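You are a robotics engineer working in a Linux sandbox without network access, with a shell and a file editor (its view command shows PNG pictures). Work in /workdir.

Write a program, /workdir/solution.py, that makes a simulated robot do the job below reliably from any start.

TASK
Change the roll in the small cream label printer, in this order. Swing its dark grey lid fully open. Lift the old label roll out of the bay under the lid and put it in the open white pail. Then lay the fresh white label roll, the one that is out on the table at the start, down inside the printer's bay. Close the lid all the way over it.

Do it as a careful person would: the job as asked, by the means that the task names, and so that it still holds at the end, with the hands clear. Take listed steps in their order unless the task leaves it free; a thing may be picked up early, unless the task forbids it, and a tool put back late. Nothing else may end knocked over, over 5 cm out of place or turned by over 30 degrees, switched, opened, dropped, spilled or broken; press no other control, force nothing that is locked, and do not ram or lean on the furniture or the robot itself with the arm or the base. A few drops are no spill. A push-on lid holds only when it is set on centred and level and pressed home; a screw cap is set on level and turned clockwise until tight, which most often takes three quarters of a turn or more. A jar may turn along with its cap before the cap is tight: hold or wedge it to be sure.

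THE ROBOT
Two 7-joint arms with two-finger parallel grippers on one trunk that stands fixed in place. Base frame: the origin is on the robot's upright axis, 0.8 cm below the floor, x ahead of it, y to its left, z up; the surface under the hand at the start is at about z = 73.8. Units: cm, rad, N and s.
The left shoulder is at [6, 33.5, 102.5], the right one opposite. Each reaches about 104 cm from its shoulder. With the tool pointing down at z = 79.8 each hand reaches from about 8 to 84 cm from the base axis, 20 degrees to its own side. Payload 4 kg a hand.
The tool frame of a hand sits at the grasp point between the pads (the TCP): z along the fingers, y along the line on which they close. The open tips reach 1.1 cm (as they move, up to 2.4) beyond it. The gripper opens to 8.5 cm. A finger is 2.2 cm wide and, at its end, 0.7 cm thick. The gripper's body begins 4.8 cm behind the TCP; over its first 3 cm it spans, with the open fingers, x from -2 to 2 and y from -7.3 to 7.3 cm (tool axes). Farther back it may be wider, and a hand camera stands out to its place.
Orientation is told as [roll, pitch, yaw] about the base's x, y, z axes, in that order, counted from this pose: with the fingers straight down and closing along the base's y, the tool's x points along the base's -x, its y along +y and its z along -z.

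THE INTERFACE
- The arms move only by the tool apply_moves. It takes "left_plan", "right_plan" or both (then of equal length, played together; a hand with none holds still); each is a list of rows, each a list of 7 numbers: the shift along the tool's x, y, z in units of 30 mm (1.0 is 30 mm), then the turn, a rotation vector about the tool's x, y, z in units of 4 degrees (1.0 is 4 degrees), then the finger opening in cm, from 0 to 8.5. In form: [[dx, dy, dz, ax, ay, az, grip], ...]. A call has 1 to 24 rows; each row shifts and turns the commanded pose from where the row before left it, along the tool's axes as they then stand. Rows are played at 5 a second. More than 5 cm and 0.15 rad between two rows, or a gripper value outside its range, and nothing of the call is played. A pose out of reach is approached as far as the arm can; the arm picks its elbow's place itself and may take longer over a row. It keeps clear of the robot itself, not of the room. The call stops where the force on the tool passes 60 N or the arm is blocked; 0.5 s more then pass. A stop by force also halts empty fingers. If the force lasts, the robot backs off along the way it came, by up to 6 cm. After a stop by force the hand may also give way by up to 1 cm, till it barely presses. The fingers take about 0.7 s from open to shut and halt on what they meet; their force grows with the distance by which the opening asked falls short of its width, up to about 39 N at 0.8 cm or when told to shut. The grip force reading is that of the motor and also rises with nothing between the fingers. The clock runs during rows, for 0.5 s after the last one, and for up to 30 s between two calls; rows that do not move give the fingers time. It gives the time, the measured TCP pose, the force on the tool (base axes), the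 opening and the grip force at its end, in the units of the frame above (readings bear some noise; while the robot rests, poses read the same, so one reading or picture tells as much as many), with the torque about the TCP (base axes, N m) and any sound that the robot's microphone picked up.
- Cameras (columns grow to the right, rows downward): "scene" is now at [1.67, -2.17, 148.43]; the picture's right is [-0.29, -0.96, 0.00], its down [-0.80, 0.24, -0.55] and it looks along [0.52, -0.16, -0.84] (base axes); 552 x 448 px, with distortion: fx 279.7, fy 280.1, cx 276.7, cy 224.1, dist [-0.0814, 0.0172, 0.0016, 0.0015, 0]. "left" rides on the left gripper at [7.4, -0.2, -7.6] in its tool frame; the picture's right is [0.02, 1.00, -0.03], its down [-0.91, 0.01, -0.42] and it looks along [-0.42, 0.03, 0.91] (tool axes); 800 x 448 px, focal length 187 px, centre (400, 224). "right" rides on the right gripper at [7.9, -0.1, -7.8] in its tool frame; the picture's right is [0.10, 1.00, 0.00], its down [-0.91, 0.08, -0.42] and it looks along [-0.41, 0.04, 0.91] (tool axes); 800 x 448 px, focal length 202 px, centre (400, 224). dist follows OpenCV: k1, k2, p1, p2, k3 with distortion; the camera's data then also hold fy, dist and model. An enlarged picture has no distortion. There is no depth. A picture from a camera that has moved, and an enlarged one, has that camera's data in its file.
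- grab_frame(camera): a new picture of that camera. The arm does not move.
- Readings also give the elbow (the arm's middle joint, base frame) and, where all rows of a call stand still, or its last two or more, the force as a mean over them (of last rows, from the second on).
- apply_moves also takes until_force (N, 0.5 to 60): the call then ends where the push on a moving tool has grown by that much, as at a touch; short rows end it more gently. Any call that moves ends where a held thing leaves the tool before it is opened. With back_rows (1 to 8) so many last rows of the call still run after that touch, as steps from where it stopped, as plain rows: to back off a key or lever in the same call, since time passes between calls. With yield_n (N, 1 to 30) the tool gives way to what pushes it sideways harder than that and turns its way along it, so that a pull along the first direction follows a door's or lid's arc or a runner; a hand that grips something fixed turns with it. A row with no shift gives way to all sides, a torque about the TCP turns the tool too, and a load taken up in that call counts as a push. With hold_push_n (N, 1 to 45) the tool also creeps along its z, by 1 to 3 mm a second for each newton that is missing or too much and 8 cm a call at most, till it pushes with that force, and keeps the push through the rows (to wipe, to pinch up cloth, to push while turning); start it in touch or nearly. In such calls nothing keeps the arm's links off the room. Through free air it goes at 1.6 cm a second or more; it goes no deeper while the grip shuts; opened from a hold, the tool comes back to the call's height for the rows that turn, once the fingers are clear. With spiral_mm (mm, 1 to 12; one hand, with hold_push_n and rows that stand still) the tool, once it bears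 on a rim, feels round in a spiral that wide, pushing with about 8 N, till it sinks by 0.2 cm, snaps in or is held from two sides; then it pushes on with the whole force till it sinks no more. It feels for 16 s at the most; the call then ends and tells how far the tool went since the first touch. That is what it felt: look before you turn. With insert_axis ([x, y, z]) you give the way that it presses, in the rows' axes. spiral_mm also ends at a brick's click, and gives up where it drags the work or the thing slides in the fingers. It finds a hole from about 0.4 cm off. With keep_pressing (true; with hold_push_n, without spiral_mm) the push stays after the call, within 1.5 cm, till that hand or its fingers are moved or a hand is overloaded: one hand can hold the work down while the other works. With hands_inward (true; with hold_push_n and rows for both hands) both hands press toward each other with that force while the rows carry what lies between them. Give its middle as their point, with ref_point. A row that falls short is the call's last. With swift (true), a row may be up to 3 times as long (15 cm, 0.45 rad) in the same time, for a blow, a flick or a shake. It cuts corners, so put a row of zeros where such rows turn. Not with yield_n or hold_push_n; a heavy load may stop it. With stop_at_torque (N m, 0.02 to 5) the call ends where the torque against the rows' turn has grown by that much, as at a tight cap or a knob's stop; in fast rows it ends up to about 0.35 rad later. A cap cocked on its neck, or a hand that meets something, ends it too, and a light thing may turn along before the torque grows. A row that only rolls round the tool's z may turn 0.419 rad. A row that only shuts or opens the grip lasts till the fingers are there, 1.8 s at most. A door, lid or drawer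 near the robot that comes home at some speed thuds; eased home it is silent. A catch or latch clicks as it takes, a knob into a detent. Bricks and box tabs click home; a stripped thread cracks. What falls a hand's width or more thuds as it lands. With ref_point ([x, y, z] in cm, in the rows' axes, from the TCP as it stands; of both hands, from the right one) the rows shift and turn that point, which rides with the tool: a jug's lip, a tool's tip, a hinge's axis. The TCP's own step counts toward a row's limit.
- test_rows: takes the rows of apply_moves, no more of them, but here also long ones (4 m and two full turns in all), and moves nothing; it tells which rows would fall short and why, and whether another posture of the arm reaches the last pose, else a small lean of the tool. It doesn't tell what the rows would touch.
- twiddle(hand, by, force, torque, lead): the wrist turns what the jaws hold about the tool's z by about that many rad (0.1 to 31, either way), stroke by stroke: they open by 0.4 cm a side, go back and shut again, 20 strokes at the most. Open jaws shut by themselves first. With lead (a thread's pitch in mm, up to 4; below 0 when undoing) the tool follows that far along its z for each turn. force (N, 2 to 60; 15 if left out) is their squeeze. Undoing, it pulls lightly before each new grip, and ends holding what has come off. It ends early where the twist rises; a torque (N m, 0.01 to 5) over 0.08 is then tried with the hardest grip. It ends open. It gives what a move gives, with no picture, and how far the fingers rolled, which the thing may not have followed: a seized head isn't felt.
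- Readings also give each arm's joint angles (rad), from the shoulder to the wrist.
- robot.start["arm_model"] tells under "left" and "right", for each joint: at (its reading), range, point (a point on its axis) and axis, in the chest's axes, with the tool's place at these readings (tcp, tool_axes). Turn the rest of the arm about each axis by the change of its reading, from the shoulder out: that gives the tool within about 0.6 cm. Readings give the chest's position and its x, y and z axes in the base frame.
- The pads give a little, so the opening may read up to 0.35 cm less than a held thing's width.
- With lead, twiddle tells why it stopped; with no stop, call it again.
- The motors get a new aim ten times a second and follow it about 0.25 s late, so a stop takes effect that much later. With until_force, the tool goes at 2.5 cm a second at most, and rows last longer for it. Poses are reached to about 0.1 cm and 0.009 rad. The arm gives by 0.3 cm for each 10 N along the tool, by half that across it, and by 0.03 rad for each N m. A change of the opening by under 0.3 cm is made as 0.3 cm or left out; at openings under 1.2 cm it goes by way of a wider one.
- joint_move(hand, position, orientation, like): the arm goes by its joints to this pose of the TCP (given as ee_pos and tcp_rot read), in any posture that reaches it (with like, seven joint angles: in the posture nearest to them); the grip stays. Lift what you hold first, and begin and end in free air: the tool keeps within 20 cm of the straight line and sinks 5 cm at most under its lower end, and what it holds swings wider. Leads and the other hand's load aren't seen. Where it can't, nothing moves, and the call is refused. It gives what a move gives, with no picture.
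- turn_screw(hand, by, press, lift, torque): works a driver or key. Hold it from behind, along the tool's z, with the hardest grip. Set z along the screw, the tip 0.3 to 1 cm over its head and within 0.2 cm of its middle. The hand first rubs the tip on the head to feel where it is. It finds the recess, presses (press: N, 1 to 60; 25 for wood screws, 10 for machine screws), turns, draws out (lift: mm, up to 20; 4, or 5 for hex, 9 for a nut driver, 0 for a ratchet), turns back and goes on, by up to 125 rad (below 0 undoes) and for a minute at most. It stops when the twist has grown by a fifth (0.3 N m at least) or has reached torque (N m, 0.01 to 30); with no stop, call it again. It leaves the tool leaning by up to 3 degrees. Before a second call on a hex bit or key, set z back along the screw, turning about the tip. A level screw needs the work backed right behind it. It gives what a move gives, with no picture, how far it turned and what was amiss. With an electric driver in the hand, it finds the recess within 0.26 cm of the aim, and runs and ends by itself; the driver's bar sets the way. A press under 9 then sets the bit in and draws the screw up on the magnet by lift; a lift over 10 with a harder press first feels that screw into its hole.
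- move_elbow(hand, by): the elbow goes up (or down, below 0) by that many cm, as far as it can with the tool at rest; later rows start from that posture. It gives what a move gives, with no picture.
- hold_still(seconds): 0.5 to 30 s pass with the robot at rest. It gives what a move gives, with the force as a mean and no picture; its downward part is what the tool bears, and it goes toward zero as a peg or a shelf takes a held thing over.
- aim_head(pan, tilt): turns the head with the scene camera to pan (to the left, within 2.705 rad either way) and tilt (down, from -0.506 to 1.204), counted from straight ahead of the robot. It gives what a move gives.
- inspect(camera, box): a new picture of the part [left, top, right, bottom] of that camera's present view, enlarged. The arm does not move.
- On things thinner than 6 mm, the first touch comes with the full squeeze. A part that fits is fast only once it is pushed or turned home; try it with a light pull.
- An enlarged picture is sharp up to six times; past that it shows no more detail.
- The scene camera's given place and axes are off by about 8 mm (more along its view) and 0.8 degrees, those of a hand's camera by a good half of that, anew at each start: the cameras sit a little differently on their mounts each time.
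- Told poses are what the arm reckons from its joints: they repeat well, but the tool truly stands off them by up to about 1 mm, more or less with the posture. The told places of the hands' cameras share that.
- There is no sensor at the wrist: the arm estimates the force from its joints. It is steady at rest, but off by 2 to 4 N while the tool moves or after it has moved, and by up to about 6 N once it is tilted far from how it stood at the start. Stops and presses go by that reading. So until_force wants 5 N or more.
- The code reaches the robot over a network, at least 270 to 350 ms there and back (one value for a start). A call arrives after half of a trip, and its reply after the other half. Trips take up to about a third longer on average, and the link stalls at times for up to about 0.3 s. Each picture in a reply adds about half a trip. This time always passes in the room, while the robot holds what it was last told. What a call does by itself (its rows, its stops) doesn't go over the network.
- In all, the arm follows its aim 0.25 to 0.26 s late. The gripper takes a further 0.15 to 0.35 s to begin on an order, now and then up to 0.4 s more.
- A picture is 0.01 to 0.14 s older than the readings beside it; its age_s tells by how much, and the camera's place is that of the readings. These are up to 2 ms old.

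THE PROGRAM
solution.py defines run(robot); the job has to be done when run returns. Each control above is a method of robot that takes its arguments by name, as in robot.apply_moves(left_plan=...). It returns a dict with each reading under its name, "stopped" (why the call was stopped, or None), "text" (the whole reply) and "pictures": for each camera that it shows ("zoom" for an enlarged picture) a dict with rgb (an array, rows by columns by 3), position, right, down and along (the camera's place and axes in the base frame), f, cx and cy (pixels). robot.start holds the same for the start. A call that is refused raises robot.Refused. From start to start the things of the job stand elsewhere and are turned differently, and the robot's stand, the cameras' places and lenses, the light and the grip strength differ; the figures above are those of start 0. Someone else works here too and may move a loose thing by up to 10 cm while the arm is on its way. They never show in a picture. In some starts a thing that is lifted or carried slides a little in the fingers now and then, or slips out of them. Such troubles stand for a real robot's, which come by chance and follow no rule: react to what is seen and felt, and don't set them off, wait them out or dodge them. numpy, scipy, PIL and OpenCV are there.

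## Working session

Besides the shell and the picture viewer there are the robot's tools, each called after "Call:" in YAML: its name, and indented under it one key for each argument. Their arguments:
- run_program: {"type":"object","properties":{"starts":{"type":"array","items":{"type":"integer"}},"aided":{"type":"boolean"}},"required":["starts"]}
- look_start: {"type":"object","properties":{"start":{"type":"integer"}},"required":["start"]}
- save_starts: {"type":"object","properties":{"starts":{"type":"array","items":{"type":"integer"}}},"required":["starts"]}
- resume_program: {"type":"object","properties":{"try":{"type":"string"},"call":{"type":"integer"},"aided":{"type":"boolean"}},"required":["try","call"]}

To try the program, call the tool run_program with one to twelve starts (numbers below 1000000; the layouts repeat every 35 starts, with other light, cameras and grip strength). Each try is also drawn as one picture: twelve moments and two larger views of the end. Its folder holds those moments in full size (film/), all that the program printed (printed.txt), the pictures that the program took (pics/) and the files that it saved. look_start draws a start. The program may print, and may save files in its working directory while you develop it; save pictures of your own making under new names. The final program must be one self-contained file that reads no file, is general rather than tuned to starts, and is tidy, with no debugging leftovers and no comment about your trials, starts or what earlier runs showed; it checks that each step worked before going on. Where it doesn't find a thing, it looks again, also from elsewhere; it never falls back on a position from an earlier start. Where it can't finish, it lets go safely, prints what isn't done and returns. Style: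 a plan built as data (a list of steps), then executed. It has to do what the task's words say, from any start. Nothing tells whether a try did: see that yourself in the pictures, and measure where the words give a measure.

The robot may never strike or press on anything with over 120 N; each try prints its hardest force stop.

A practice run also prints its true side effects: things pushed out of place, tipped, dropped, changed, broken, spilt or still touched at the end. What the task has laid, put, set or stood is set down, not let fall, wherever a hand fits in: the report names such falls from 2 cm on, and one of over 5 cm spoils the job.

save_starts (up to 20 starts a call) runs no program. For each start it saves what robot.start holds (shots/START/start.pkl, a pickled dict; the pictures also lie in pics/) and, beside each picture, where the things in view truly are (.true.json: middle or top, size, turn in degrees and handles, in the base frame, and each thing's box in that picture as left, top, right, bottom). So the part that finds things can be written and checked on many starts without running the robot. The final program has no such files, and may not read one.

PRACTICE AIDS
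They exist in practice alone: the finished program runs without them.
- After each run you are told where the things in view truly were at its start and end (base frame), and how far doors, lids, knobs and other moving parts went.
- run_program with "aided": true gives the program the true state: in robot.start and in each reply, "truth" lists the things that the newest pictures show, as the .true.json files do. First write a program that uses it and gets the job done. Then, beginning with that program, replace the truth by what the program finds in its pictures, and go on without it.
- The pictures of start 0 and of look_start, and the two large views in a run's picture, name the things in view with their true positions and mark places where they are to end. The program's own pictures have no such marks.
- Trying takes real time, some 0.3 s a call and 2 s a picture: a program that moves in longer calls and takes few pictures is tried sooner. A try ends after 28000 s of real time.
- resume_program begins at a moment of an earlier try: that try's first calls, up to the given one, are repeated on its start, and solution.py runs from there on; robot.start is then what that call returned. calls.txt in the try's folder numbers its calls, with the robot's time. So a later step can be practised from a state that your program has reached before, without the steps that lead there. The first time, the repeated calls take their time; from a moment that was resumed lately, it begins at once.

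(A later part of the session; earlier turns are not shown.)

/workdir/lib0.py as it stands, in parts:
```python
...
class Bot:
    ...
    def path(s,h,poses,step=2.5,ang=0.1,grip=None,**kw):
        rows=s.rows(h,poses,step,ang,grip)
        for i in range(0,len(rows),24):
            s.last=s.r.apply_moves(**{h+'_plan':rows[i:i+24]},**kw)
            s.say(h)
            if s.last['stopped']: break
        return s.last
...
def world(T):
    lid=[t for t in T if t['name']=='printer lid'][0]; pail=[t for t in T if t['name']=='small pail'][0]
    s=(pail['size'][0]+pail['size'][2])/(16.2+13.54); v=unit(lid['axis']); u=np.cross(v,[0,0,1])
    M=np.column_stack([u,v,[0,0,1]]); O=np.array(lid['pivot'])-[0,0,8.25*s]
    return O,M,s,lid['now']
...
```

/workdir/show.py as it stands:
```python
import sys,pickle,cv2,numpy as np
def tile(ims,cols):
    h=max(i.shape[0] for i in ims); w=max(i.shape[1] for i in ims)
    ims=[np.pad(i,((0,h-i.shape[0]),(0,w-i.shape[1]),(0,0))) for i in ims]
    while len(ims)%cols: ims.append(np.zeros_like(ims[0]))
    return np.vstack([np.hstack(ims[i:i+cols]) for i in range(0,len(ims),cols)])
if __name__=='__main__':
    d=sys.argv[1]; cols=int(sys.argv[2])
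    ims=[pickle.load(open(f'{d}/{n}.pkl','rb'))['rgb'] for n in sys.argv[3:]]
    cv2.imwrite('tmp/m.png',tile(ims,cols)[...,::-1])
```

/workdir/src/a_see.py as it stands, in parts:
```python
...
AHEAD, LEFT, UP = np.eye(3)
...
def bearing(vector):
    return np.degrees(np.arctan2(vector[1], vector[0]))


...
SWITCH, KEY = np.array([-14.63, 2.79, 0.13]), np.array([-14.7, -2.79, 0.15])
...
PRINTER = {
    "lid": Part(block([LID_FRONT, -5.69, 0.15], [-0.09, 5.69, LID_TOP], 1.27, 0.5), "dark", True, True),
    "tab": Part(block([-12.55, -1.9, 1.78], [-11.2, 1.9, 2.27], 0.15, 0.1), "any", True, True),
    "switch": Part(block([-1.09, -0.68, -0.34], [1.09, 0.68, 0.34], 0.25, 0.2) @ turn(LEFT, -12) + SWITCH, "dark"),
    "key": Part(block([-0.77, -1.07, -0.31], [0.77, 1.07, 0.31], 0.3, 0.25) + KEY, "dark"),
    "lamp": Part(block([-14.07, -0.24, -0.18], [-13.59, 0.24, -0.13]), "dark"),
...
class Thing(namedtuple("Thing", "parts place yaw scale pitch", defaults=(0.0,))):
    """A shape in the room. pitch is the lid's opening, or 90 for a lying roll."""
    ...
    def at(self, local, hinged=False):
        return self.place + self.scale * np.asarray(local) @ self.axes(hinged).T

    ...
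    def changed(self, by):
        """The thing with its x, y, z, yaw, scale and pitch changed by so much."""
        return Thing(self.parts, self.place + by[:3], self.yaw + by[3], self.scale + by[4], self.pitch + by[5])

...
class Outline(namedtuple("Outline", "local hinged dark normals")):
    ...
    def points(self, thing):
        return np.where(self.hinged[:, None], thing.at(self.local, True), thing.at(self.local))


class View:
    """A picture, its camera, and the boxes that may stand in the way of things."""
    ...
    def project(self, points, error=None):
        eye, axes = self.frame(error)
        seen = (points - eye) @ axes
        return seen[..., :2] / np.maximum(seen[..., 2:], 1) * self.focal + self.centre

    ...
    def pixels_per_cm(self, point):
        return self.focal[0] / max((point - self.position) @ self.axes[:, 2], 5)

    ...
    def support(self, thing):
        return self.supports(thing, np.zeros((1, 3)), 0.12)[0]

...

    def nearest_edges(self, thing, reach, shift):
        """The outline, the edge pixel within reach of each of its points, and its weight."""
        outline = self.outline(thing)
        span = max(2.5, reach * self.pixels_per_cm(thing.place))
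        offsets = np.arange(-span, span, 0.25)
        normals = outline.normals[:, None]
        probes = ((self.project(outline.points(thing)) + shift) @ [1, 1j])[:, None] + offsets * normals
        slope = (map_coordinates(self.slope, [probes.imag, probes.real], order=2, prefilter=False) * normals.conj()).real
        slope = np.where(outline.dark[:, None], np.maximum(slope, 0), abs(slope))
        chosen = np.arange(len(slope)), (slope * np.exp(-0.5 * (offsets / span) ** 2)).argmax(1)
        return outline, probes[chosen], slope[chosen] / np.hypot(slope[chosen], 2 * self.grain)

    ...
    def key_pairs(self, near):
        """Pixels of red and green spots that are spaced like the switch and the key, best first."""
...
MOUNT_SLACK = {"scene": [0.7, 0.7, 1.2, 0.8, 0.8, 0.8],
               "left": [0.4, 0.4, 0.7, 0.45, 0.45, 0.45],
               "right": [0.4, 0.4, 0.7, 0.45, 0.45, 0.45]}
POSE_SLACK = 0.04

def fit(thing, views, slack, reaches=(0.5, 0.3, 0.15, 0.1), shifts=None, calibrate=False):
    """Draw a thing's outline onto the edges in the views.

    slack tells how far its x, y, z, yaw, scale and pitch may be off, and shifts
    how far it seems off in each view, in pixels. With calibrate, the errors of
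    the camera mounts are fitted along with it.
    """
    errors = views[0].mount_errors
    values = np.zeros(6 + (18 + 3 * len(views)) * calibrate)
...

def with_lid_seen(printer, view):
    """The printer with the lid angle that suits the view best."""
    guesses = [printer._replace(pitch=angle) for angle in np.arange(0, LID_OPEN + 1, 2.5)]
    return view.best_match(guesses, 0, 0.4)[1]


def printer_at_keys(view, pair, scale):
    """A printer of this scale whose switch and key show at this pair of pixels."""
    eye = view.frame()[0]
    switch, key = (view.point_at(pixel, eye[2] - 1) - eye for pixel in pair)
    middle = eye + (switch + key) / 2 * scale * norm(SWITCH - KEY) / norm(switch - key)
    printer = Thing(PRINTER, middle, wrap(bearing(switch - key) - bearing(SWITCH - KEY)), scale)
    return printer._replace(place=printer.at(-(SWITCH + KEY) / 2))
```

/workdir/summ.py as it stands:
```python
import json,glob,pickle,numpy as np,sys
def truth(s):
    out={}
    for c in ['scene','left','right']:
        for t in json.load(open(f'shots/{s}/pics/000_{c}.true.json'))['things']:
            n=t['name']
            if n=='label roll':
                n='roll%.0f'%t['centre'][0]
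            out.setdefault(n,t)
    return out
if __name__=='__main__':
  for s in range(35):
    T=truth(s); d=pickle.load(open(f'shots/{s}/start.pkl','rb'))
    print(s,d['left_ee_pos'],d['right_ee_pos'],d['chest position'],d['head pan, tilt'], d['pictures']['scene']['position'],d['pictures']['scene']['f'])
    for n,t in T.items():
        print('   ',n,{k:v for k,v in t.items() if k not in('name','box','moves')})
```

View /workdir/tmp/m.png

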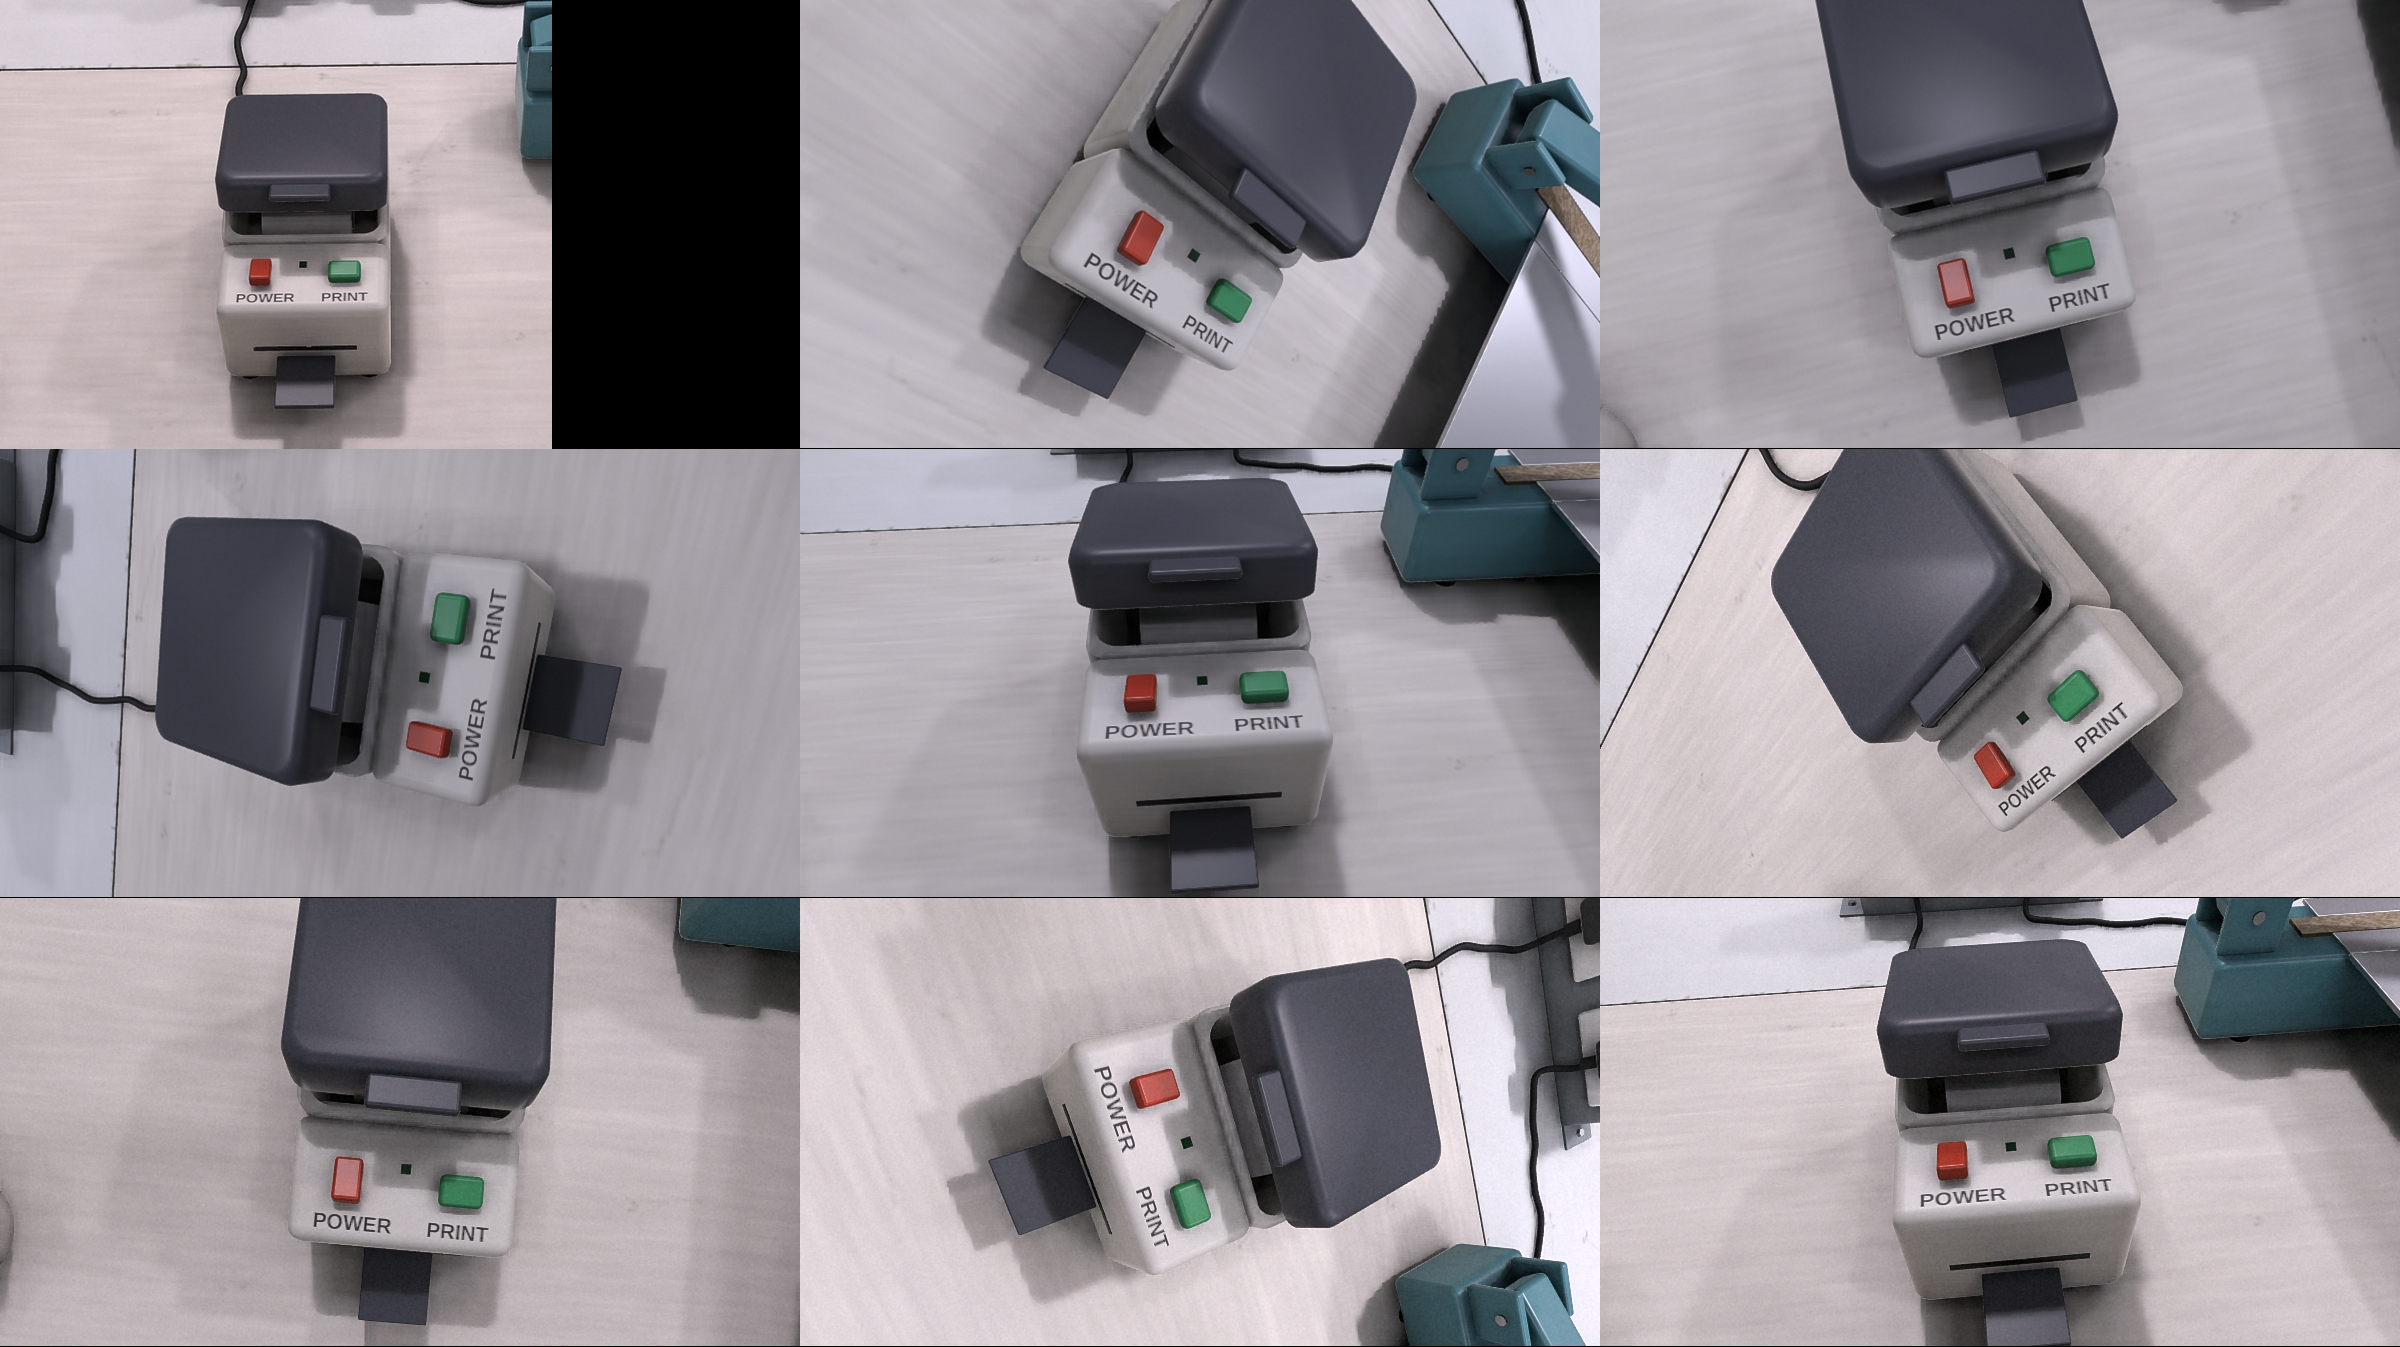

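View /workdir/runs/006_start19/film.png

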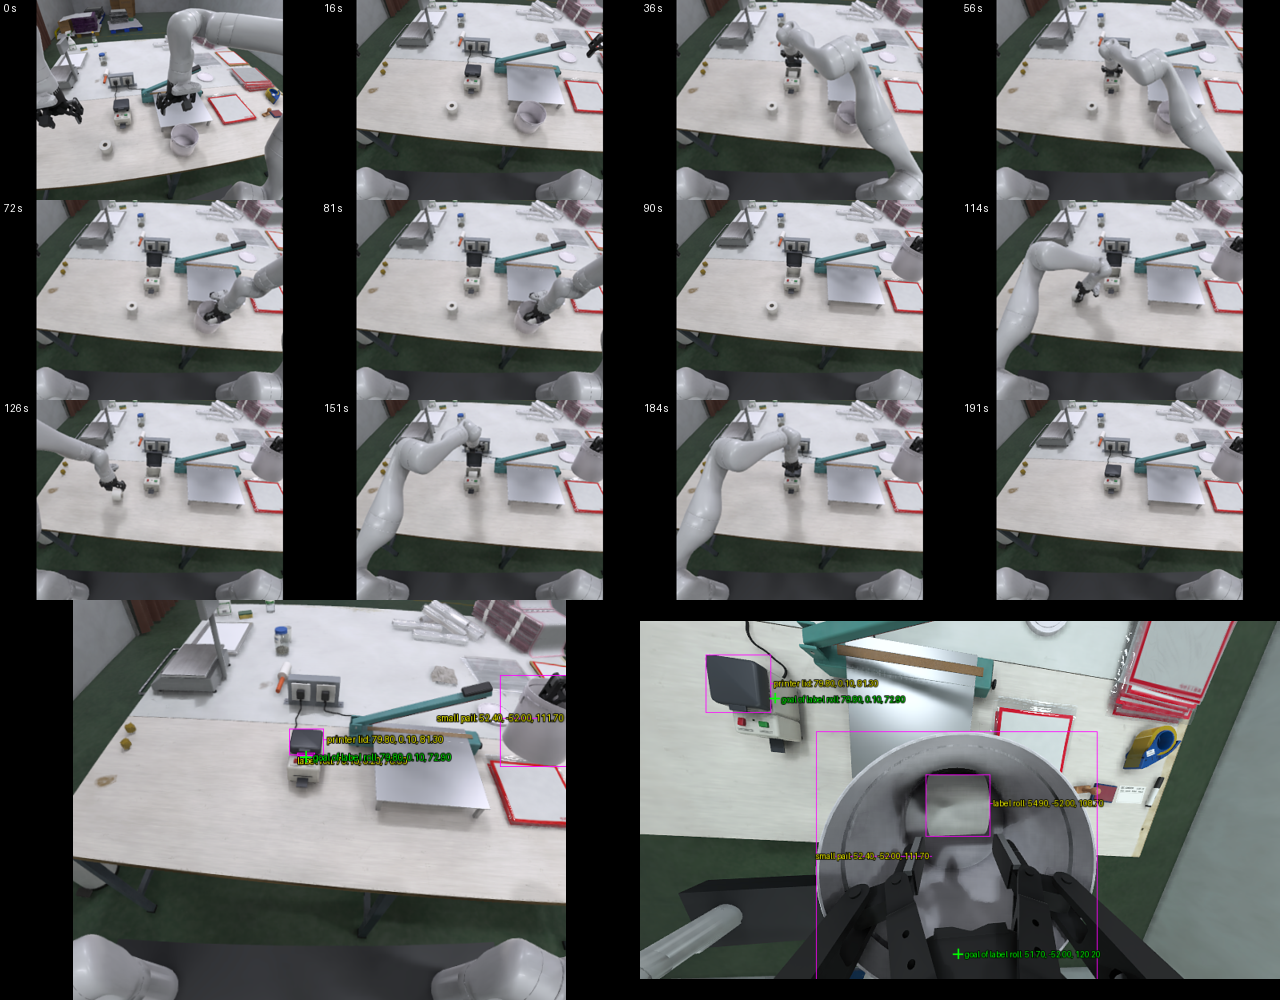

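```bash
cd /workdir && sed -n '/^def run/,$p' runs/006_start19/solution.py; sed -n '/^def run/,$p' runs/004_start2/solution.py
```

```text
def run(robot):
    b=Bot(robot); T0=robot.start['truth']
    O,M,s,a=world(T0); P=lambda *x:O+s*M@np.array(x,float)
    pail=np.array([t for t in T0 if t['name']=='small pail'][0]['centre']); fresh=np.array([t for t in T0 if t['name']=='label roll' and t['tilt']<10][0]['centre'])
    I=np.eye(3); UP=I[2]
    park={'left':np.array([52,52,115.]),'right':np.array([52,-52,115.])}
    for h in park: fly(b,h,park[h],tilted(I,10))
    b.last=robot.aim_head(pan=0,tilt=0.95)
    def state(n):
        b.snap('scene',n); T=pickle.load(open(n+'.pkl','rb'))['truth']
        print(n,[(t['pivot'],t['now']) for t in T if t['name']=='printer lid'],[(t['centre'],t['yaw'],t['tilt']) for t in T if t['name']=='label roll']); return T
    state('s0')
    h='right'
    def pinch(al,th,side,off=0):
        R=tilted(M,th); L=M@turn([0,1,0],al)
        X=P(0,0,8.25)+L@np.array([-11.3*s-0.75-off,0,2.03*s])
        return X-R@np.array([side*0.7,0,reach(3.8*s)-0.4]),R
    def swing(a0,a1,side,t0,t1):
        p,R=pinch(a0,t0,side); b.go(h,p+[0,0,2.5]-1.5*M[:,0],R,grip=4*s+1.2); b.go(h,p,R,step=.5); b.setgrip(h,4*s-.6)
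        n=int(abs(a1-a0)/2.5); ps=[pinch(al,th,side) for al,th in zip(np.linspace(a0,a1,n),np.linspace(t0,t1,n))][1:]
        b.path(h,ps)
        b.setgrip(h,4*s+1.2); p,R=b.pose(h); b.go(h,p-2*R[:,2]+[0,0,1])
    p,R=pinch(a,30,1); fly(b,h,p+[-6,0,14],R)
    swing(a,55,1,30,35)
    swing(55,106,-1,35,lean(h,P(5.2,0,19.5),M,30))
    R=tilted(M,30); b.go(h,viewpos(P(-7,0,10),R,30),R,grip=8.5); zoom(b,h,'open',P(-7,0,10),16)
    O,M,_,a=world(pickle.load(open('open_full.pkl','rb'))['truth']+T0); print(O,a)
    th=lean(h,P(-6.4,0,15),M,20); R=tilted(M,th); p=P(-6.41,0,4.92)-R[:,2]*2.0; print('tilt',th,p)
    b.go(h,p+[0,0,6],R,grip=6.17*s+.8); b.go(h,p,R,until_force=8,step=.4); b.setgrip(h,6.17*s-1)
    b.go(h,p+[0,0,10],R,step=1)
    R=tilted(I,12,20); c=pail+UP*(-6.77+.5+3.58)*s-1.2*R[:,0]*[1,1,0]; p=c-2*R[:,2]; print('pail goal',p)
    b.go(h,p+UP*17,R); b.snap(h,'overpail'); zoom(b,'scene','overpail_s',pail,13)
    b.go(h,p+UP*4,R,until_force=8,step=.6); b.go(h,p-UP*1,R,until_force=7,step=.22); state('inpail'); zoom(b,'scene','inpail_s',pail+UP*3,13)
    b.setgrip(h,6.17*s+.6); b.go(h,p+UP*18,R)
    b.go(h,viewpos(pail+6*UP,R,27),R,grip=8.5); zoom(b,h,'pail',pail+6*UP,11)
    fly(b,h,park[h],tilted(I,10)); zoom(b,'scene','pail_s',pail,12)
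    h='left'
    R=tilted(I,10,-30); b.go(h,viewpos(fresh,R,26),R,step=4); zoom(b,h,'stand',fresh,9)
    R=tilted(I,55,-100); p=fresh+UP*.3; b.go(h,p-5*R[:,2]+3*UP,R); zoom(b,h,'stand2',fresh,7); b.go(h,p,R,until_force=8,step=.6); b.setgrip(h,7.16*s-1)
    c=P(-27,22,3.58); R2=tilted(M,-35,-90)
    b.path(h,[(p+4*UP,R),(c+4*UP,R2)]); b.go(h,c-UP*.8,R2,until_force=7,step=.22); b.setgrip(h,8.5); state('laid0'); b.go(h,c-R2[:,2]*8,R2); state('laid1')
    R=tilted(M,15); b.go(h,viewpos(c,R,24),R); zoom(b,h,'lie',c,9); T=pickle.load(open('lie_full.pkl','rb'))['truth']
    t=min([t for t in T if t['name']=='label roll'],key=lambda t:np.linalg.norm(t['centre']-c)); print(t); c=np.array(t['centre'])
    p=c-2*R[:,2]; b.go(h,p+5*UP,R); b.go(h,p,R,until_force=8,step=.6); b.setgrip(h,6.17*s-1); b.go(h,p+12*UP,R)
    th=lean(h,P(-6.4,0,15),M,20); R=tilted(M,th); p=P(-6.41,0,4.92)-R[:,2]*2.0; print('tilt',th,p)
    b.go(h,p+10*UP,R); b.snap(h,'overbay'); b.go(h,p+3*UP,R,until_force=8,step=.6); b.go(h,p-.8*UP,R,until_force=7,step=.22); b.setgrip(h,6.17*s+.6); b.go(h,p+8*UP,R,step=1); b.go(h,p+16*UP-3*M[:,0],R)
    swing(a,52,-1,lean(h,P(5.2,0,19.5),M,30),38); swing(52,12,1,35,30)
    R=tilted(M,20); p=P(-9.5,0,11)-R[:,2]*2.4+.38*UP; b.go(h,b.pose(h)[0]+3*UP,R,grip=0); b.go(h,p+4*UP,R); print('press',p); b.go(h,p-UP,R,until_force=9,step=.22); b.go(h,p+10*UP,R)
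    fly(b,h,park[h],tilted(I,10)); state('end'); zoom(b,'scene','end_s',P(-10,0,7),14)
def run(robot):
    b=Bot(robot)
    O,M,s,a=world(robot.start['truth']); P=lambda *x:O+s*M@np.array(x,float)
    I=np.eye(3)
    park={'left':np.array([35,50,115.]),'right':np.array([35,-55,118.])}
    for h in park:
        p,R=b.pose(h)
        sg=-1 if h=='left' else 1
        b.path(h,[((p+park[h])/2,R@turn([0,0,1],sg*90)),(park[h],tilted(I,10))],step=4,ang=.14)
    b.last=robot.aim_head(pan=0,tilt=0.95)
    zoom(b,'scene','s0',P(-10,0,7),15)
    for h in ['right','left']:
        sg=-1 if h=='left' else 1
        for i,(th,yaw,roll) in enumerate([(30,sg*30,sg*70),(25,sg*10,0),(30,sg*20,-sg*60),(60,0,0),(65,sg*45,0)]):
            R=tilted(M,th,yaw,roll); X=P(-12,0,7)
            b.go(h,viewpos(X,R,27),R,step=4,ang=.14)
            zoom(b,h,f'{h}{i}',X,11)
        b.go(h,park[h],tilted(I,10),step=4,ang=.14)
```

```bash
cd /workdir && python3 - <<'EOF'
import re
s=open('src/a_see.py').read()
s=s.replace('''    def nearest_edges(self, thing, reach, shift):''','''    def nearest_edges(self, thing, reach):''')
s=s.replace('''((self.project(outline.points(thing)) + shift) @ [1, 1j])''','''(self.project(outline.points(thing)) @ [1, 1j])''')
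old=s[s.index('def fit('):s.index('def with_lid_seen')]
new='''def fit(thing, views, slack, reaches=(0.5, 0.3, 0.15, 0.1), sightings=None):
    """Draw a thing's outline onto the edges in the views.

    slack tells how far its x, y, z, yaw, scale and pitch may be off. Given
    sightings, the thing as each view alone shows it, the errors of the camera
    mounts are fitted along with it.
    """
    calibrate = sightings is not None
    values = np.zeros(6 + (18 + 3 * len(views)) * calibrate)

    def mounts(values):
        return {camera: part * MOUNT_SLACK[camera] for camera, part in zip(MOUNT_SLACK, values[6:24].reshape(-1, 6))}

    def misfits(values, matches, reach):
        moved, found = thing.changed(values[:6] * slack), [values]
        for index, (view, (outline, pixels, weights)) in enumerate(zip(views, matches)):
            error = None
            if calibrate:
                error = mounts(values)[view.camera]
                error[:3] += POSE_SLACK * values[24:].reshape(-1, 3)[index]
            gaps = ((view.project(outline.points(moved), error) @ [1, 1j] - pixels) * outline.normals.conj()).real
            gaps /= view.pixels_per_cm(thing.place) * 0.4 * reach
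            found.append(weights * np.sign(gaps) * np.sqrt(np.log1p(gaps ** 2)) * 5 * reach)
        return np.concatenate(found)

    for reach in reaches:
        sightings = sightings or [thing.changed(values[:6] * slack)] * len(views)
        matches = [view.nearest_edges(seen, reach) for view, seen in zip(views, sightings)]
        values, sightings = least_squares(misfits, values, args=(matches, reach), max_nfev=25).x, None
        views[0].mount_errors.update(mounts(values))
    return thing.changed(values[:6] * slack)


'''
s=s.replace(old,new)
open('src/a_see.py','w').write(s)
EOF
cat > tmp/t2.py <<'EOF'
import sys,pickle,time; sys.path[:0]=['.','src']
from a_see import *
from summ import truth
from lib0 import world
from show import tile
np.set_printoptions(precision=2,suppress=True,linewidth=200)
def draw(v,t):
    im=v.rgb.copy(); o=v.outline(t)
    for u in v.project(o.points(t)): cv2.circle(im,tuple(np.round(u*16).astype(int)),12,(255,255,0),-1,cv2.LINE_AA,4)
    return im
def err(p,tp): return np.r_[p.at([-12,0,2],True)-tp.at([-12,0,2],True),p.yaw-tp.yaw,100*(p.scale-tp.scale),p.pitch-tp.pitch]
if __name__=='__main__':
  for st in (14,2,6):
    T=truth(st); O,M,s,a=world(list(T.values())); tp=Thing(PRINTER,O+UP*8.25*s,bearing(M[:,0]),s,a)
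    E={c:np.zeros(6) for c in MOUNT_SLACK}; views=[];seen=[]
    for n in 's0 right0 right1 right2 left0 left1 left2'.split():
        t0=time.time()
        v=View(pickle.load(open(f'runs/004_start{st}/{n}.pkl','rb')),'scene' if n=='s0' else n[:-1],E)
        prs=v.key_pairs(tp.at(KEY))
        g=with_lid_seen(printer_at_keys(v,prs[0],1),v); s0=v.support(g)
        p=fit(g,[v],[2,2,2,5,0,5],(0.8,.5,.3,.15,.1))
        print(n,len(prs),round(s0,2),round(v.support(p),2),err(g,p),round(p.pitch-a,1),round(v.grain,2),round(time.time()-t0,1))
        views.append(v); seen.append(p)
    t0=time.time()
    eyes=np.array([v.position for v in views]); rays=np.array([p.place for p in seen])-eyes
    e=eyes-eyes.mean(0); r=rays-rays.mean(0); sc=-(e*r).sum()/(r*r).sum()
    g=seen[1]._replace(place=(eyes+sc*rays).mean(0),scale=sc); print('init',err(g,tp))
    p=fit(g,views,[2,2,2,5,.1,5],sightings=seen); print(st,'fit',err(p,tp),round(time.time()-t0,1),[round(float(v.support(p)),2) for v in views]); print(E)
  cv2.imwrite('tmp/m.png',tile([draw(v,p) for v in views[:4]],2)[...,::-1])
EOF
python3 tmp/t2.py
```

```text
s0 1 0.58 0.92 [-0.89 -0.28  0.86 -2.4   0.    0.56] -0.6 1.34 0.2
right0 1 0.88 0.93 [-0.13 -0.02  0.14  0.69  0.    0.01] -0.0 1.04 0.3
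right1 1 0.52 0.96 [-0.34  0.59  0.21  4.28  0.    0.  ] 50.0 1.04 0.2
right2 1 0.62 0.97 [-0.17  0.05 -0.07  1.48  0.   -0.11] 0.1 1.09 0.3
left0 1 0.78 0.92 [-0.06 -0.09 -0.38  0.78  0.   -0.7 ] 0.7 1.2 0.3
left1 1 0.56 0.97 [-0.3   0.69 -0.02  4.58  0.    0.  ] 52.5 1.06 0.2
left2 1 0.54 0.96 [-0.28  0.01  0.17  1.59  0.   -0.07] 0.1 1.1 0.3
init [ 0.57 -0.26 -0.54  0.16  1.5  -0.01]
14 fit [-0.01 -0.08  0.15  0.2  -0.86 -0.01] 0.9 [0.93, 0.93, 0.94, 0.96, 0.91, 0.93, 0.96]
{'scene': array([ 0.26,  0.35,  1.37, -0.03,  0.59, -1.27]), 'left': array([-0.24,  0.33, -1.19, -0.21,  0.03,  0.04]), 'right': array([-0.52,  0.09,  0.49, -0.05,  0.02, -0.09])}
s0 1 0.61 0.82 [ 0.18 -0.11  0.23 -2.1   0.    2.19] -2.3 1.45 0.2
right0 1 0.85 0.88 [-0.04 -0.16  0.37  0.12  0.    0.26] -0.4 1.71 0.3
right1 1 0.62 0.94 [-0.2   0.53 -0.19  3.19  0.    0.  ] 47.4 1.63 0.2
right2 1 0.72 0.85 [0.02 0.04 0.47 0.7  0.   2.1 ] 0.3 1.89 0.3
left0 1 0.83 0.89 [ 0.21 -0.19 -0.12  0.2   0.    2.08] 0.3 1.1 0.3
left1 1 0.52 0.95 [-0.31  1.29  0.14  3.75  0.    0.  ] 94.9 0.95 0.2
left2 1 0.74 0.9 [ 0.02 -0.    0.37  0.27  0.    2.37] 0.0 0.94 0.3
init [ 0.03 -0.43 -0.49 -0.34  2.03 -0.36]
2 fit [-0.14  0.01  0.26 -0.27  0.76  0.05] 1.3 [0.84, 0.86, 0.88, 0.89, 0.86, 0.89, 0.91]
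{'scene': array([-0.2 , -0.52,  0.37, -0.04, -0.79, -0.79]), 'left': array([-0.1 ,  0.12, -0.19, -0.24,  0.45, -0.54]), 'right': array([-0.45, -0.18, -0.75,  0.25,  0.29, -0.25])}
s0 1 0.63 0.8 [ 0.08 -0.05 -0.65 -1.8   0.   -1.7 ] 1.5 1.44 0.3
right0 1 0.87 0.91 [-0.1  -0.01 -0.02 -0.1   0.   -0.17] -0.0 1.21 0.3
right1 1 0.89 0.97 [-0.1   0.29 -0.09  1.56  0.    0.  ] 37.3 1.14 0.2
right2 1 0.74 0.91 [0.21 0.08 0.2  0.87 0.   2.06] 0.2 1.28 0.3
left0 1 0.85 0.89 [ 0.21 -0.07  0.14  0.28  0.    2.12] 0.2 1.52 0.3
left1 1 0.8 0.95 [-0.1   0.54 -0.16  2.06  0.    0.  ] 59.8 1.37 0.2
left2 1 0.74 0.9 [ 0.33  0.01  0.02 -0.43  0.    2.42] -0.1 1.48 0.3
init [ 0.01  0.21  0.1   0.42 -0.86 -0.03]
6 fit [ 0.02  0.07 -0.13  0.17 -0.65  0.11] 0.9 [0.82, 0.92, 0.92, 0.93, 0.84, 0.91, 0.91]
{'scene': array([ 0.08,  0.21,  0.04, -0.24, -0.31,  0.17]), 'left': array([ 0.29, -0.46,  0.35, -0.17,  0.18, -0.01]), 'right': array([ 0.19,  0.24, -0.1 , -0.17,  0.24,  0.08])}
```

```bash
cd /workdir && for s in 1 12 19 34; do echo == $s; cat runs/009_start$s/printed.txt; done; grep -n "" runs/005_start14/printed.txt | cut -c1-170 | head -24; python3 - <<'EOF'
from summ import truth
from lib0 import *
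for st in range(35):
    T=truth(st); O,M,s,a=world(list(T.values()))
    fr=[t for t in T.values() if t['name']=='label roll' and t['tilt']<9][0]['centre']
    print(st,'s %.2f'%s,'O',O.round(0),'yaw %.0f'%np.degrees(np.arctan2(M[1,0],M[0,0])),'lid',a,'fresh',fr[:2],((fr-O)@M/s)[:2].round(0),'pail',T['small pail']['centre'][:2])
EOF
```

```text
== 1
refused it found no way there; nothing moved
press 95.47 1.0659045057162073
10 107.06 [0.0, 0.2, 0.3] False [([0.0, 0.0, 0.0], 7.9)] [-0.0]
16 105.93 [-1.6, 0.4, 0.6] False [([0.0, 0.0, 0.0], 7.9)] [-0.0]
24 105.14 [-0.4, -0.6, 0.0] False [([0.0, 0.0, 0.0], 7.9)] [-0.0]
up 105.0 [-0.4, -0.2, -0.2] False [([0.0, 0.0, 0.0], 7.9)] [-0.0]
pinch 104.65 [0.1, 0.4, -0.2] False [([0.0, 0.0, 0.0], 7.9)] [-0.0]
2 103.56 [-0.5, 0.5, -0.2] False [([0.0, 0.0, 0.0], 7.9)] [-0.0]
4 102.58 [0.1, -0.5, -0.2] False [([0.0, 0.0, 0.0], 7.9)] [-0.0]
8 101.71 [0.2, 0.9, 1.1] False [([0.0, 0.0, 0.0], 7.9)] [-0.0]
16 101.14 [0.1, 0.2, 0.2] False [([0.0, 0.0, 0.0], 7.9)] [-0.0]
== 12
press 82.7 0.9314055144586416
10 82.55 [-2.4, 0.4, 0.7] True [([0.0, 0.0, 0.0], -0.0)] [0.0] heard: click
16 82.51 [-8.5, -2.8, 12.3] False [([0.0, 0.0, 0.0], -0.0)] [0.0]
24 82.49 [-14.6, -4.1, 22.0] False [([0.0, 0.0, 0.0], -0.0)] [0.0]
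up 85.62 [-1.1, 0.1, 0.8] False [([0.0, 0.0, 0.0], -0.0)] [0.0]
pinch 80.65 [0.4, 1.3, 0.9] False [([0.0, 0.0, 0.0], -0.0)] [0.0]
2 80.88 [-1.4, 2.5, -5.6] False [([0.0, -0.1, 0.0], 1.1)] [0.0]
4 81.57 [-2.7, 0.9, -4.4] False [([0.0, 0.0, 0.0], 5.2)] [0.0]
8 82.26 [-1.3, 1.8, -4.4] False [([0.0, -0.1, 0.0], 8.5)] [0.0]
16 83.77 [-0.8, 1.2, -7.3] False [([0.0, -0.1, 0.0], 16.6)] [0.0]
== 19
press 84.52 0.9381304640215199
10 84.86 [0.4, -1.9, 1.2] True [([0.0, 0.0, 0.0], 2.6)] [0.0]
16 84.88 [0.0, -2.1, 1.8] True [([0.0, 0.0, 0.0], 2.5)] [0.0]
24 84.76 [-6.7, -5.5, 17.9] False [([0.0, 0.0, 0.0], 2.1)] [0.0]
up 87.83 [-0.2, -1.7, 0.4] False [([0.0, 0.0, 0.0], 2.6)] [0.0]
pinch 82.58 [-0.2, -1.3, -2.4] False [([0.0, 0.0, 0.0], 2.6)] [0.0]
2 82.79 [0.1, -2.8, -4.2] False [([0.0, 0.0, 0.0], 3.9)] [0.0]
4 83.29 [-1.3, -5.1, -4.1] False [([0.0, 0.0, 0.0], 6.4)] [0.0]
8 84.09 [1.9, -4.4, -4.0] False [([0.0, 0.0, 0.0], 10.7)] [0.0]
16 85.49 [1.8, -4.2, -4.5] False [([0.0, 0.0, 0.0], 18.3)] [0.0]
== 34
refused it found no way there; nothing moved
press 94.97 1.0659045057162073
10 109.5 [0.0, 0.0, -0.5] False [([0.0, 0.0, 0.0], 9.9)] [-0.0]
16 108.24 [0.7, -0.9, -0.3] False [([0.0, 0.0, 0.0], 9.9)] [-0.0]
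24 107.06 [2.3, 0.8, 0.2] False [([0.0, 0.0, 0.0], 9.9)] [-0.0]
up 106.93 [1.8, -0.6, 0.0] False [([0.0, 0.0, 0.0], 9.9)] [-0.0]
pinch 106.52 [1.8, -0.2, 0.0] False [([0.0, 0.0, 0.0], 9.9)] [-0.0]
2 105.24 [1.2, 0.1, -0.5] False [([0.0, 0.0, 0.0], 9.9)] [-0.0]
4 104.09 [2.5, -0.5, -0.3] False [([0.0, 0.0, 0.0], 9.9)] [-0.0]
8 103.2 [0.9, -1.3, 0.0] False [([0.0, 0.0, 0.0], 9.9)] [-0.0]
16 102.87 [1.5, -0.8, -0.8] False [([0.0, 0.0, 0.0], 9.9)] [-0.0]
1:8 l [ 52.  52. 115.] F [1.0, -1.7, -0.3] w 8.53 0.1 q [-0.6  0.3 -0.2  1.1  0.   1.5  0.4] 
2:15 r [ 52. -52. 115.] F [1.0, 0.5, 0.0] w 8.53 0.1 q [-0.6  0.3 -0.2  1.1  0.   1.5  0.4] 
3:21 r [ 57.3   8.8 107.5] F [-1.9, -0.6, 3.1] w 8.53 0.0 q [ 0.9  0.6  0.2  1.1  0.3  1.1 -0.9] 
4:23 r [61.7  8.7 96. ] F [-3.4, -0.9, 1.6] w 5.45 0.1 q [ 0.9  0.7  0.2  1.2  0.3  0.8 -0.9] 
5:25 r [63.3  8.7 93.6] F [-0.6, 0.6, 1.5] w 5.45 0.1 q [ 0.9  0.8  0.2  1.2  0.3  0.8 -0.9] 
6:27 r [63.3  8.7 93.6] F [-1.2, 0.4, 1.8] w 4.24 66.8 q [ 0.9  0.8  0.2  1.2  0.3  0.8 -0.9] 
7:30 r [64.5  8.8 97.3] F [-3.1, -2.0, -2.9] w 4.24 68.8 q [ 0.9  0.8  0.2  1.1  0.3  0.9 -0.8] 
8:32 r [ 67.    8.8 100.8] F [-4.2, -2.1, -1.2] w 4.24 66.1 q [ 0.8  0.8  0.2  1.   0.3  0.9 -0.8] 
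9:34 r [ 70.3   9.  103.1] F [-4.6, -2.5, 2.2] w 4.24 65.7 q [ 0.8  0.8  0.2  0.8  0.3  1.  -0.8] 
10:38 r [ 70.4   9.  103.1] F [-0.6, -1.6, 1.4] w 5.45 0.1 q [ 0.8  0.8  0.2  0.8  0.3  1.  -0.8] 
11:39 r [ 69.3   9.1 105.6] F [-1.1, -1.6, 0.6] w 5.45 0.1 q [ 0.8  0.8  0.2  0.8  0.3  1.  -0.7] 
12:s1 [([77.7, 9.3, 90.1], 55.0)]
13:41 r [ 70.    9.  106.2] F [-1.9, 0.4, 0.0] w 5.45 0.1 q [ 0.8  0.8  0.2  0.7  0.3  1.1 -0.7] 
14:43 r [ 71.6   9.1 103.7] F [-2.4, -2.5, 2.1] w 5.45 0.0 q [ 0.8  0.9  0.2  0.8  0.3  1.1 -0.7] 
15:45 r [ 71.6   9.  103.7] F [-2.5, -2.8, 1.9] w 4.24 66.4 q [ 0.8  0.9  0.2  0.8  0.3  1.1 -0.7] 
16:48 r [ 75.2   9.2 104.8] F [-3.6, -2.7, -0.1] w 4.24 67.1 q [ 0.8  0.9  0.2  0.7  0.3  1.  -0.7] 
17:50 r [ 79.3   9.4 104.6] F [-6.7, -3.8, 0.8] w 4.24 67.8 q [ 0.7  1.   0.2  0.6  0.3  0.9 -0.7] 
18:52 r [ 82.    9.5 103.6] F [-5.1, -4.2, -2.5] w 4.24 67.1 q [ 0.7  1.   0.3  0.6  0.3  0.8 -0.8] 
19:55 r [ 82.1   9.6 103.6] F [-1.1, -1.2, 3.5] w 5.45 0.1 q [ 0.8  1.   0.3  0.7  0.4  0.8 -0.8] 
20:56 r [ 80.6   9.6 106.1] F [-1.8, -1.1, -0.3] w 5.45 0.0 q [ 0.8  0.9  0.3  0.7  0.4  0.8 -0.8] 
21:s2 [([77.9, 9.4, 90.1], 104.3)]
22:60 r [ 60.1   8.5 104. ] F [-2.7, -1.7, 1.1] w 8.53 0.1 q [ 0.9  0.6  0.2  1.1  0.3  1.  -0.8] 
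23:62 r [ 59.8   1.9 101.8] F [-2.9, 0.8, 0.6] w 8.53 0.1 q [ 0.4  0.4 -0.2  1.7  0.3  0.4 -0.2] 
24:66 r [70.1  9.  97.3] F [-1.7, -0.2, -0.2] w 7.84 0.1 q [ 0.7  1.1  0.   0.4  0.2  1.4 -0.6] 
0 s 0.97 O [80. -1. 74.] yaw -5 lid 18.2 fresh [58.3, 17.0] [-25.  17.] pail [35.6, -14.6]
1 s 1.07 O [87. -7. 81.] yaw -7 lid 7.9 fresh [60.9, 18.3] [-27.  21.] pail [35.4, -34.6]
2 s 0.97 O [77. 10. 73.] yaw 2 lid 10.1 fresh [58.0, 35.9] [-19.  28.] pail [33.0, -13.0]
3 s 1.03 O [85.  2. 78.] yaw -6 lid -0.0 fresh [37.3, 25.5] [-48.  18.] pail [32.1, -36.2]
4 s 1.05 O [79. -2. 78.] yaw -6 lid -0.0 fresh [28.6, 16.1] [-50.  12.] pail [31.8, -29.1]
5 s 0.93 O [77. 18. 70.] yaw 6 lid 11.5 fresh [46.9, 40.2] [-30.  28.] pail [40.5, -0.2]
6 s 0.93 O [86.  6. 71.] yaw -2 lid 20.2 fresh [64.5, 26.7] [-23.  21.] pail [46.7, -14.7]
7 s 0.94 O [80. 17. 71.] yaw 6 lid -0.0 fresh [60.4, 37.1] [-19.  23.] pail [44.2, -18.0]
8 s 1.05 O [82. -1. 80.] yaw -6 lid 14.5 fresh [54.8, 15.8] [-27.  13.] pail [35.1, -38.4]
9 s 1.07 O [82.  5. 81.] yaw -5 lid 13.3 fresh [35.6, 29.3] [-45.  19.] pail [28.2, -43.2]
10 s 1.08 O [84. -2. 81.] yaw -6 lid -0.0 fresh [45.1, 20.1] [-38.  17.] pail [37.7, -50.0]
11 s 1.07 O [84. 12. 81.] yaw 0 lid -0.0 fresh [43.5, 37.9] [-38.  24.] pail [33.5, -34.8]
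12 s 0.93 O [84.  4. 70.] yaw -1 lid 9.7 fresh [42.8, 30.4] [-45.  27.] pail [40.9, -39.4]
13 s 1.06 O [81.  0. 80.] yaw -2 lid 16.4 fresh [42.1, 18.7] [-37.  17.] pail [34.2, -29.6]
14 s 1.07 O [78.  9. 81.] yaw 2 lid -0.0 fresh [54.4, 22.2] [-21.  13.] pail [33.6, -7.5]
15 s 0.93 O [84.  4. 70.] yaw -2 lid -0.0 fresh [46.4, 21.0] [-41.  17.] pail [40.3, -25.3]
16 s 0.97 O [76. 13. 73.] yaw 7 lid -0.0 fresh [36.0, 13.6] [-41.   5.] pail [35.0, -36.6]
17 s 0.95 O [76.  1. 72.] yaw -1 lid 16.2 fresh [62.2, 13.1] [-15.  12.] pail [31.2, -20.2]
18 s 1.04 O [78.  2. 79.] yaw -2 lid -0.0 fresh [43.2, 12.4] [-34.   9.] pail [32.0, -46.8]
19 s 0.94 O [85. -0. 72.] yaw -6 lid 7.2 fresh [53.0, 12.6] [-36.  10.] pail [44.6, -31.4]
20 s 1.03 O [80. -0. 79.] yaw -2 lid 10.8 fresh [31.0, 12.0] [-48.  10.] pail [30.4, -24.2]
21 s 1.07 O [82. -0. 80.] yaw -5 lid 16.7 fresh [55.3, 27.6] [-28.  24.] pail [31.5, -50.8]
22 s 1.05 O [82. -4. 81.] yaw -6 lid -0.0 fresh [55.9, 22.2] [-27.  23.] pail [33.6, -22.5]
23 s 0.94 O [84.  5. 71.] yaw -1 lid 12.8 fresh [54.7, 37.2] [-31.  34.] pail [45.3, -21.0]
24 s 0.96 O [79.  1. 72.] yaw -4 lid 6.7 fresh [40.4, 18.8] [-41.  16.] pail [36.3, -15.8]
25 s 1.08 O [79. -1. 82.] yaw -5 lid 20.7 fresh [50.5, 32.2] [-29.  29.] pail [28.2, -47.8]
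26 s 0.95 O [81.  5. 72.] yaw 0 lid 9.2 fresh [41.5, 33.4] [-41.  30.] pail [42.3, -8.2]
27 s 0.96 O [77. 15. 72.] yaw 3 lid 20.2 fresh [28.7, 24.6] [-49.  13.] pail [32.8, -19.7]
28 s 0.96 O [82.  4. 73.] yaw -5 lid 15.6 fresh [50.7, 30.7] [-35.  25.] pail [34.5, -27.2]
29 s 0.96 O [82.  0. 72.] yaw -5 lid 13.9 fresh [48.0, 32.6] [-37.  31.] pail [38.1, -19.4]
30 s 0.98 O [78.  5. 73.] yaw -3 lid 19.3 fresh [49.5, 35.1] [-30.  29.] pail [32.7, -35.7]
31 s 0.95 O [84.  4. 71.] yaw -5 lid 11.9 fresh [51.0, 19.8] [-36.  14.] pail [43.0, -33.3]
32 s 1.06 O [83. 14. 80.] yaw 6 lid -0.0 fresh [33.0, 18.0] [-46.   9.] pail [42.8, -21.8]
33 s 0.94 O [76.  7. 71.] yaw 3 lid 12.4 fresh [37.5, 21.1] [-40.  17.] pail [39.3, -36.0]
34 s 1.07 O [81.  6. 81.] yaw -1 lid 9.9 fresh [41.4, 30.8] [-37.  23.] pail [35.4, -37.3]
```

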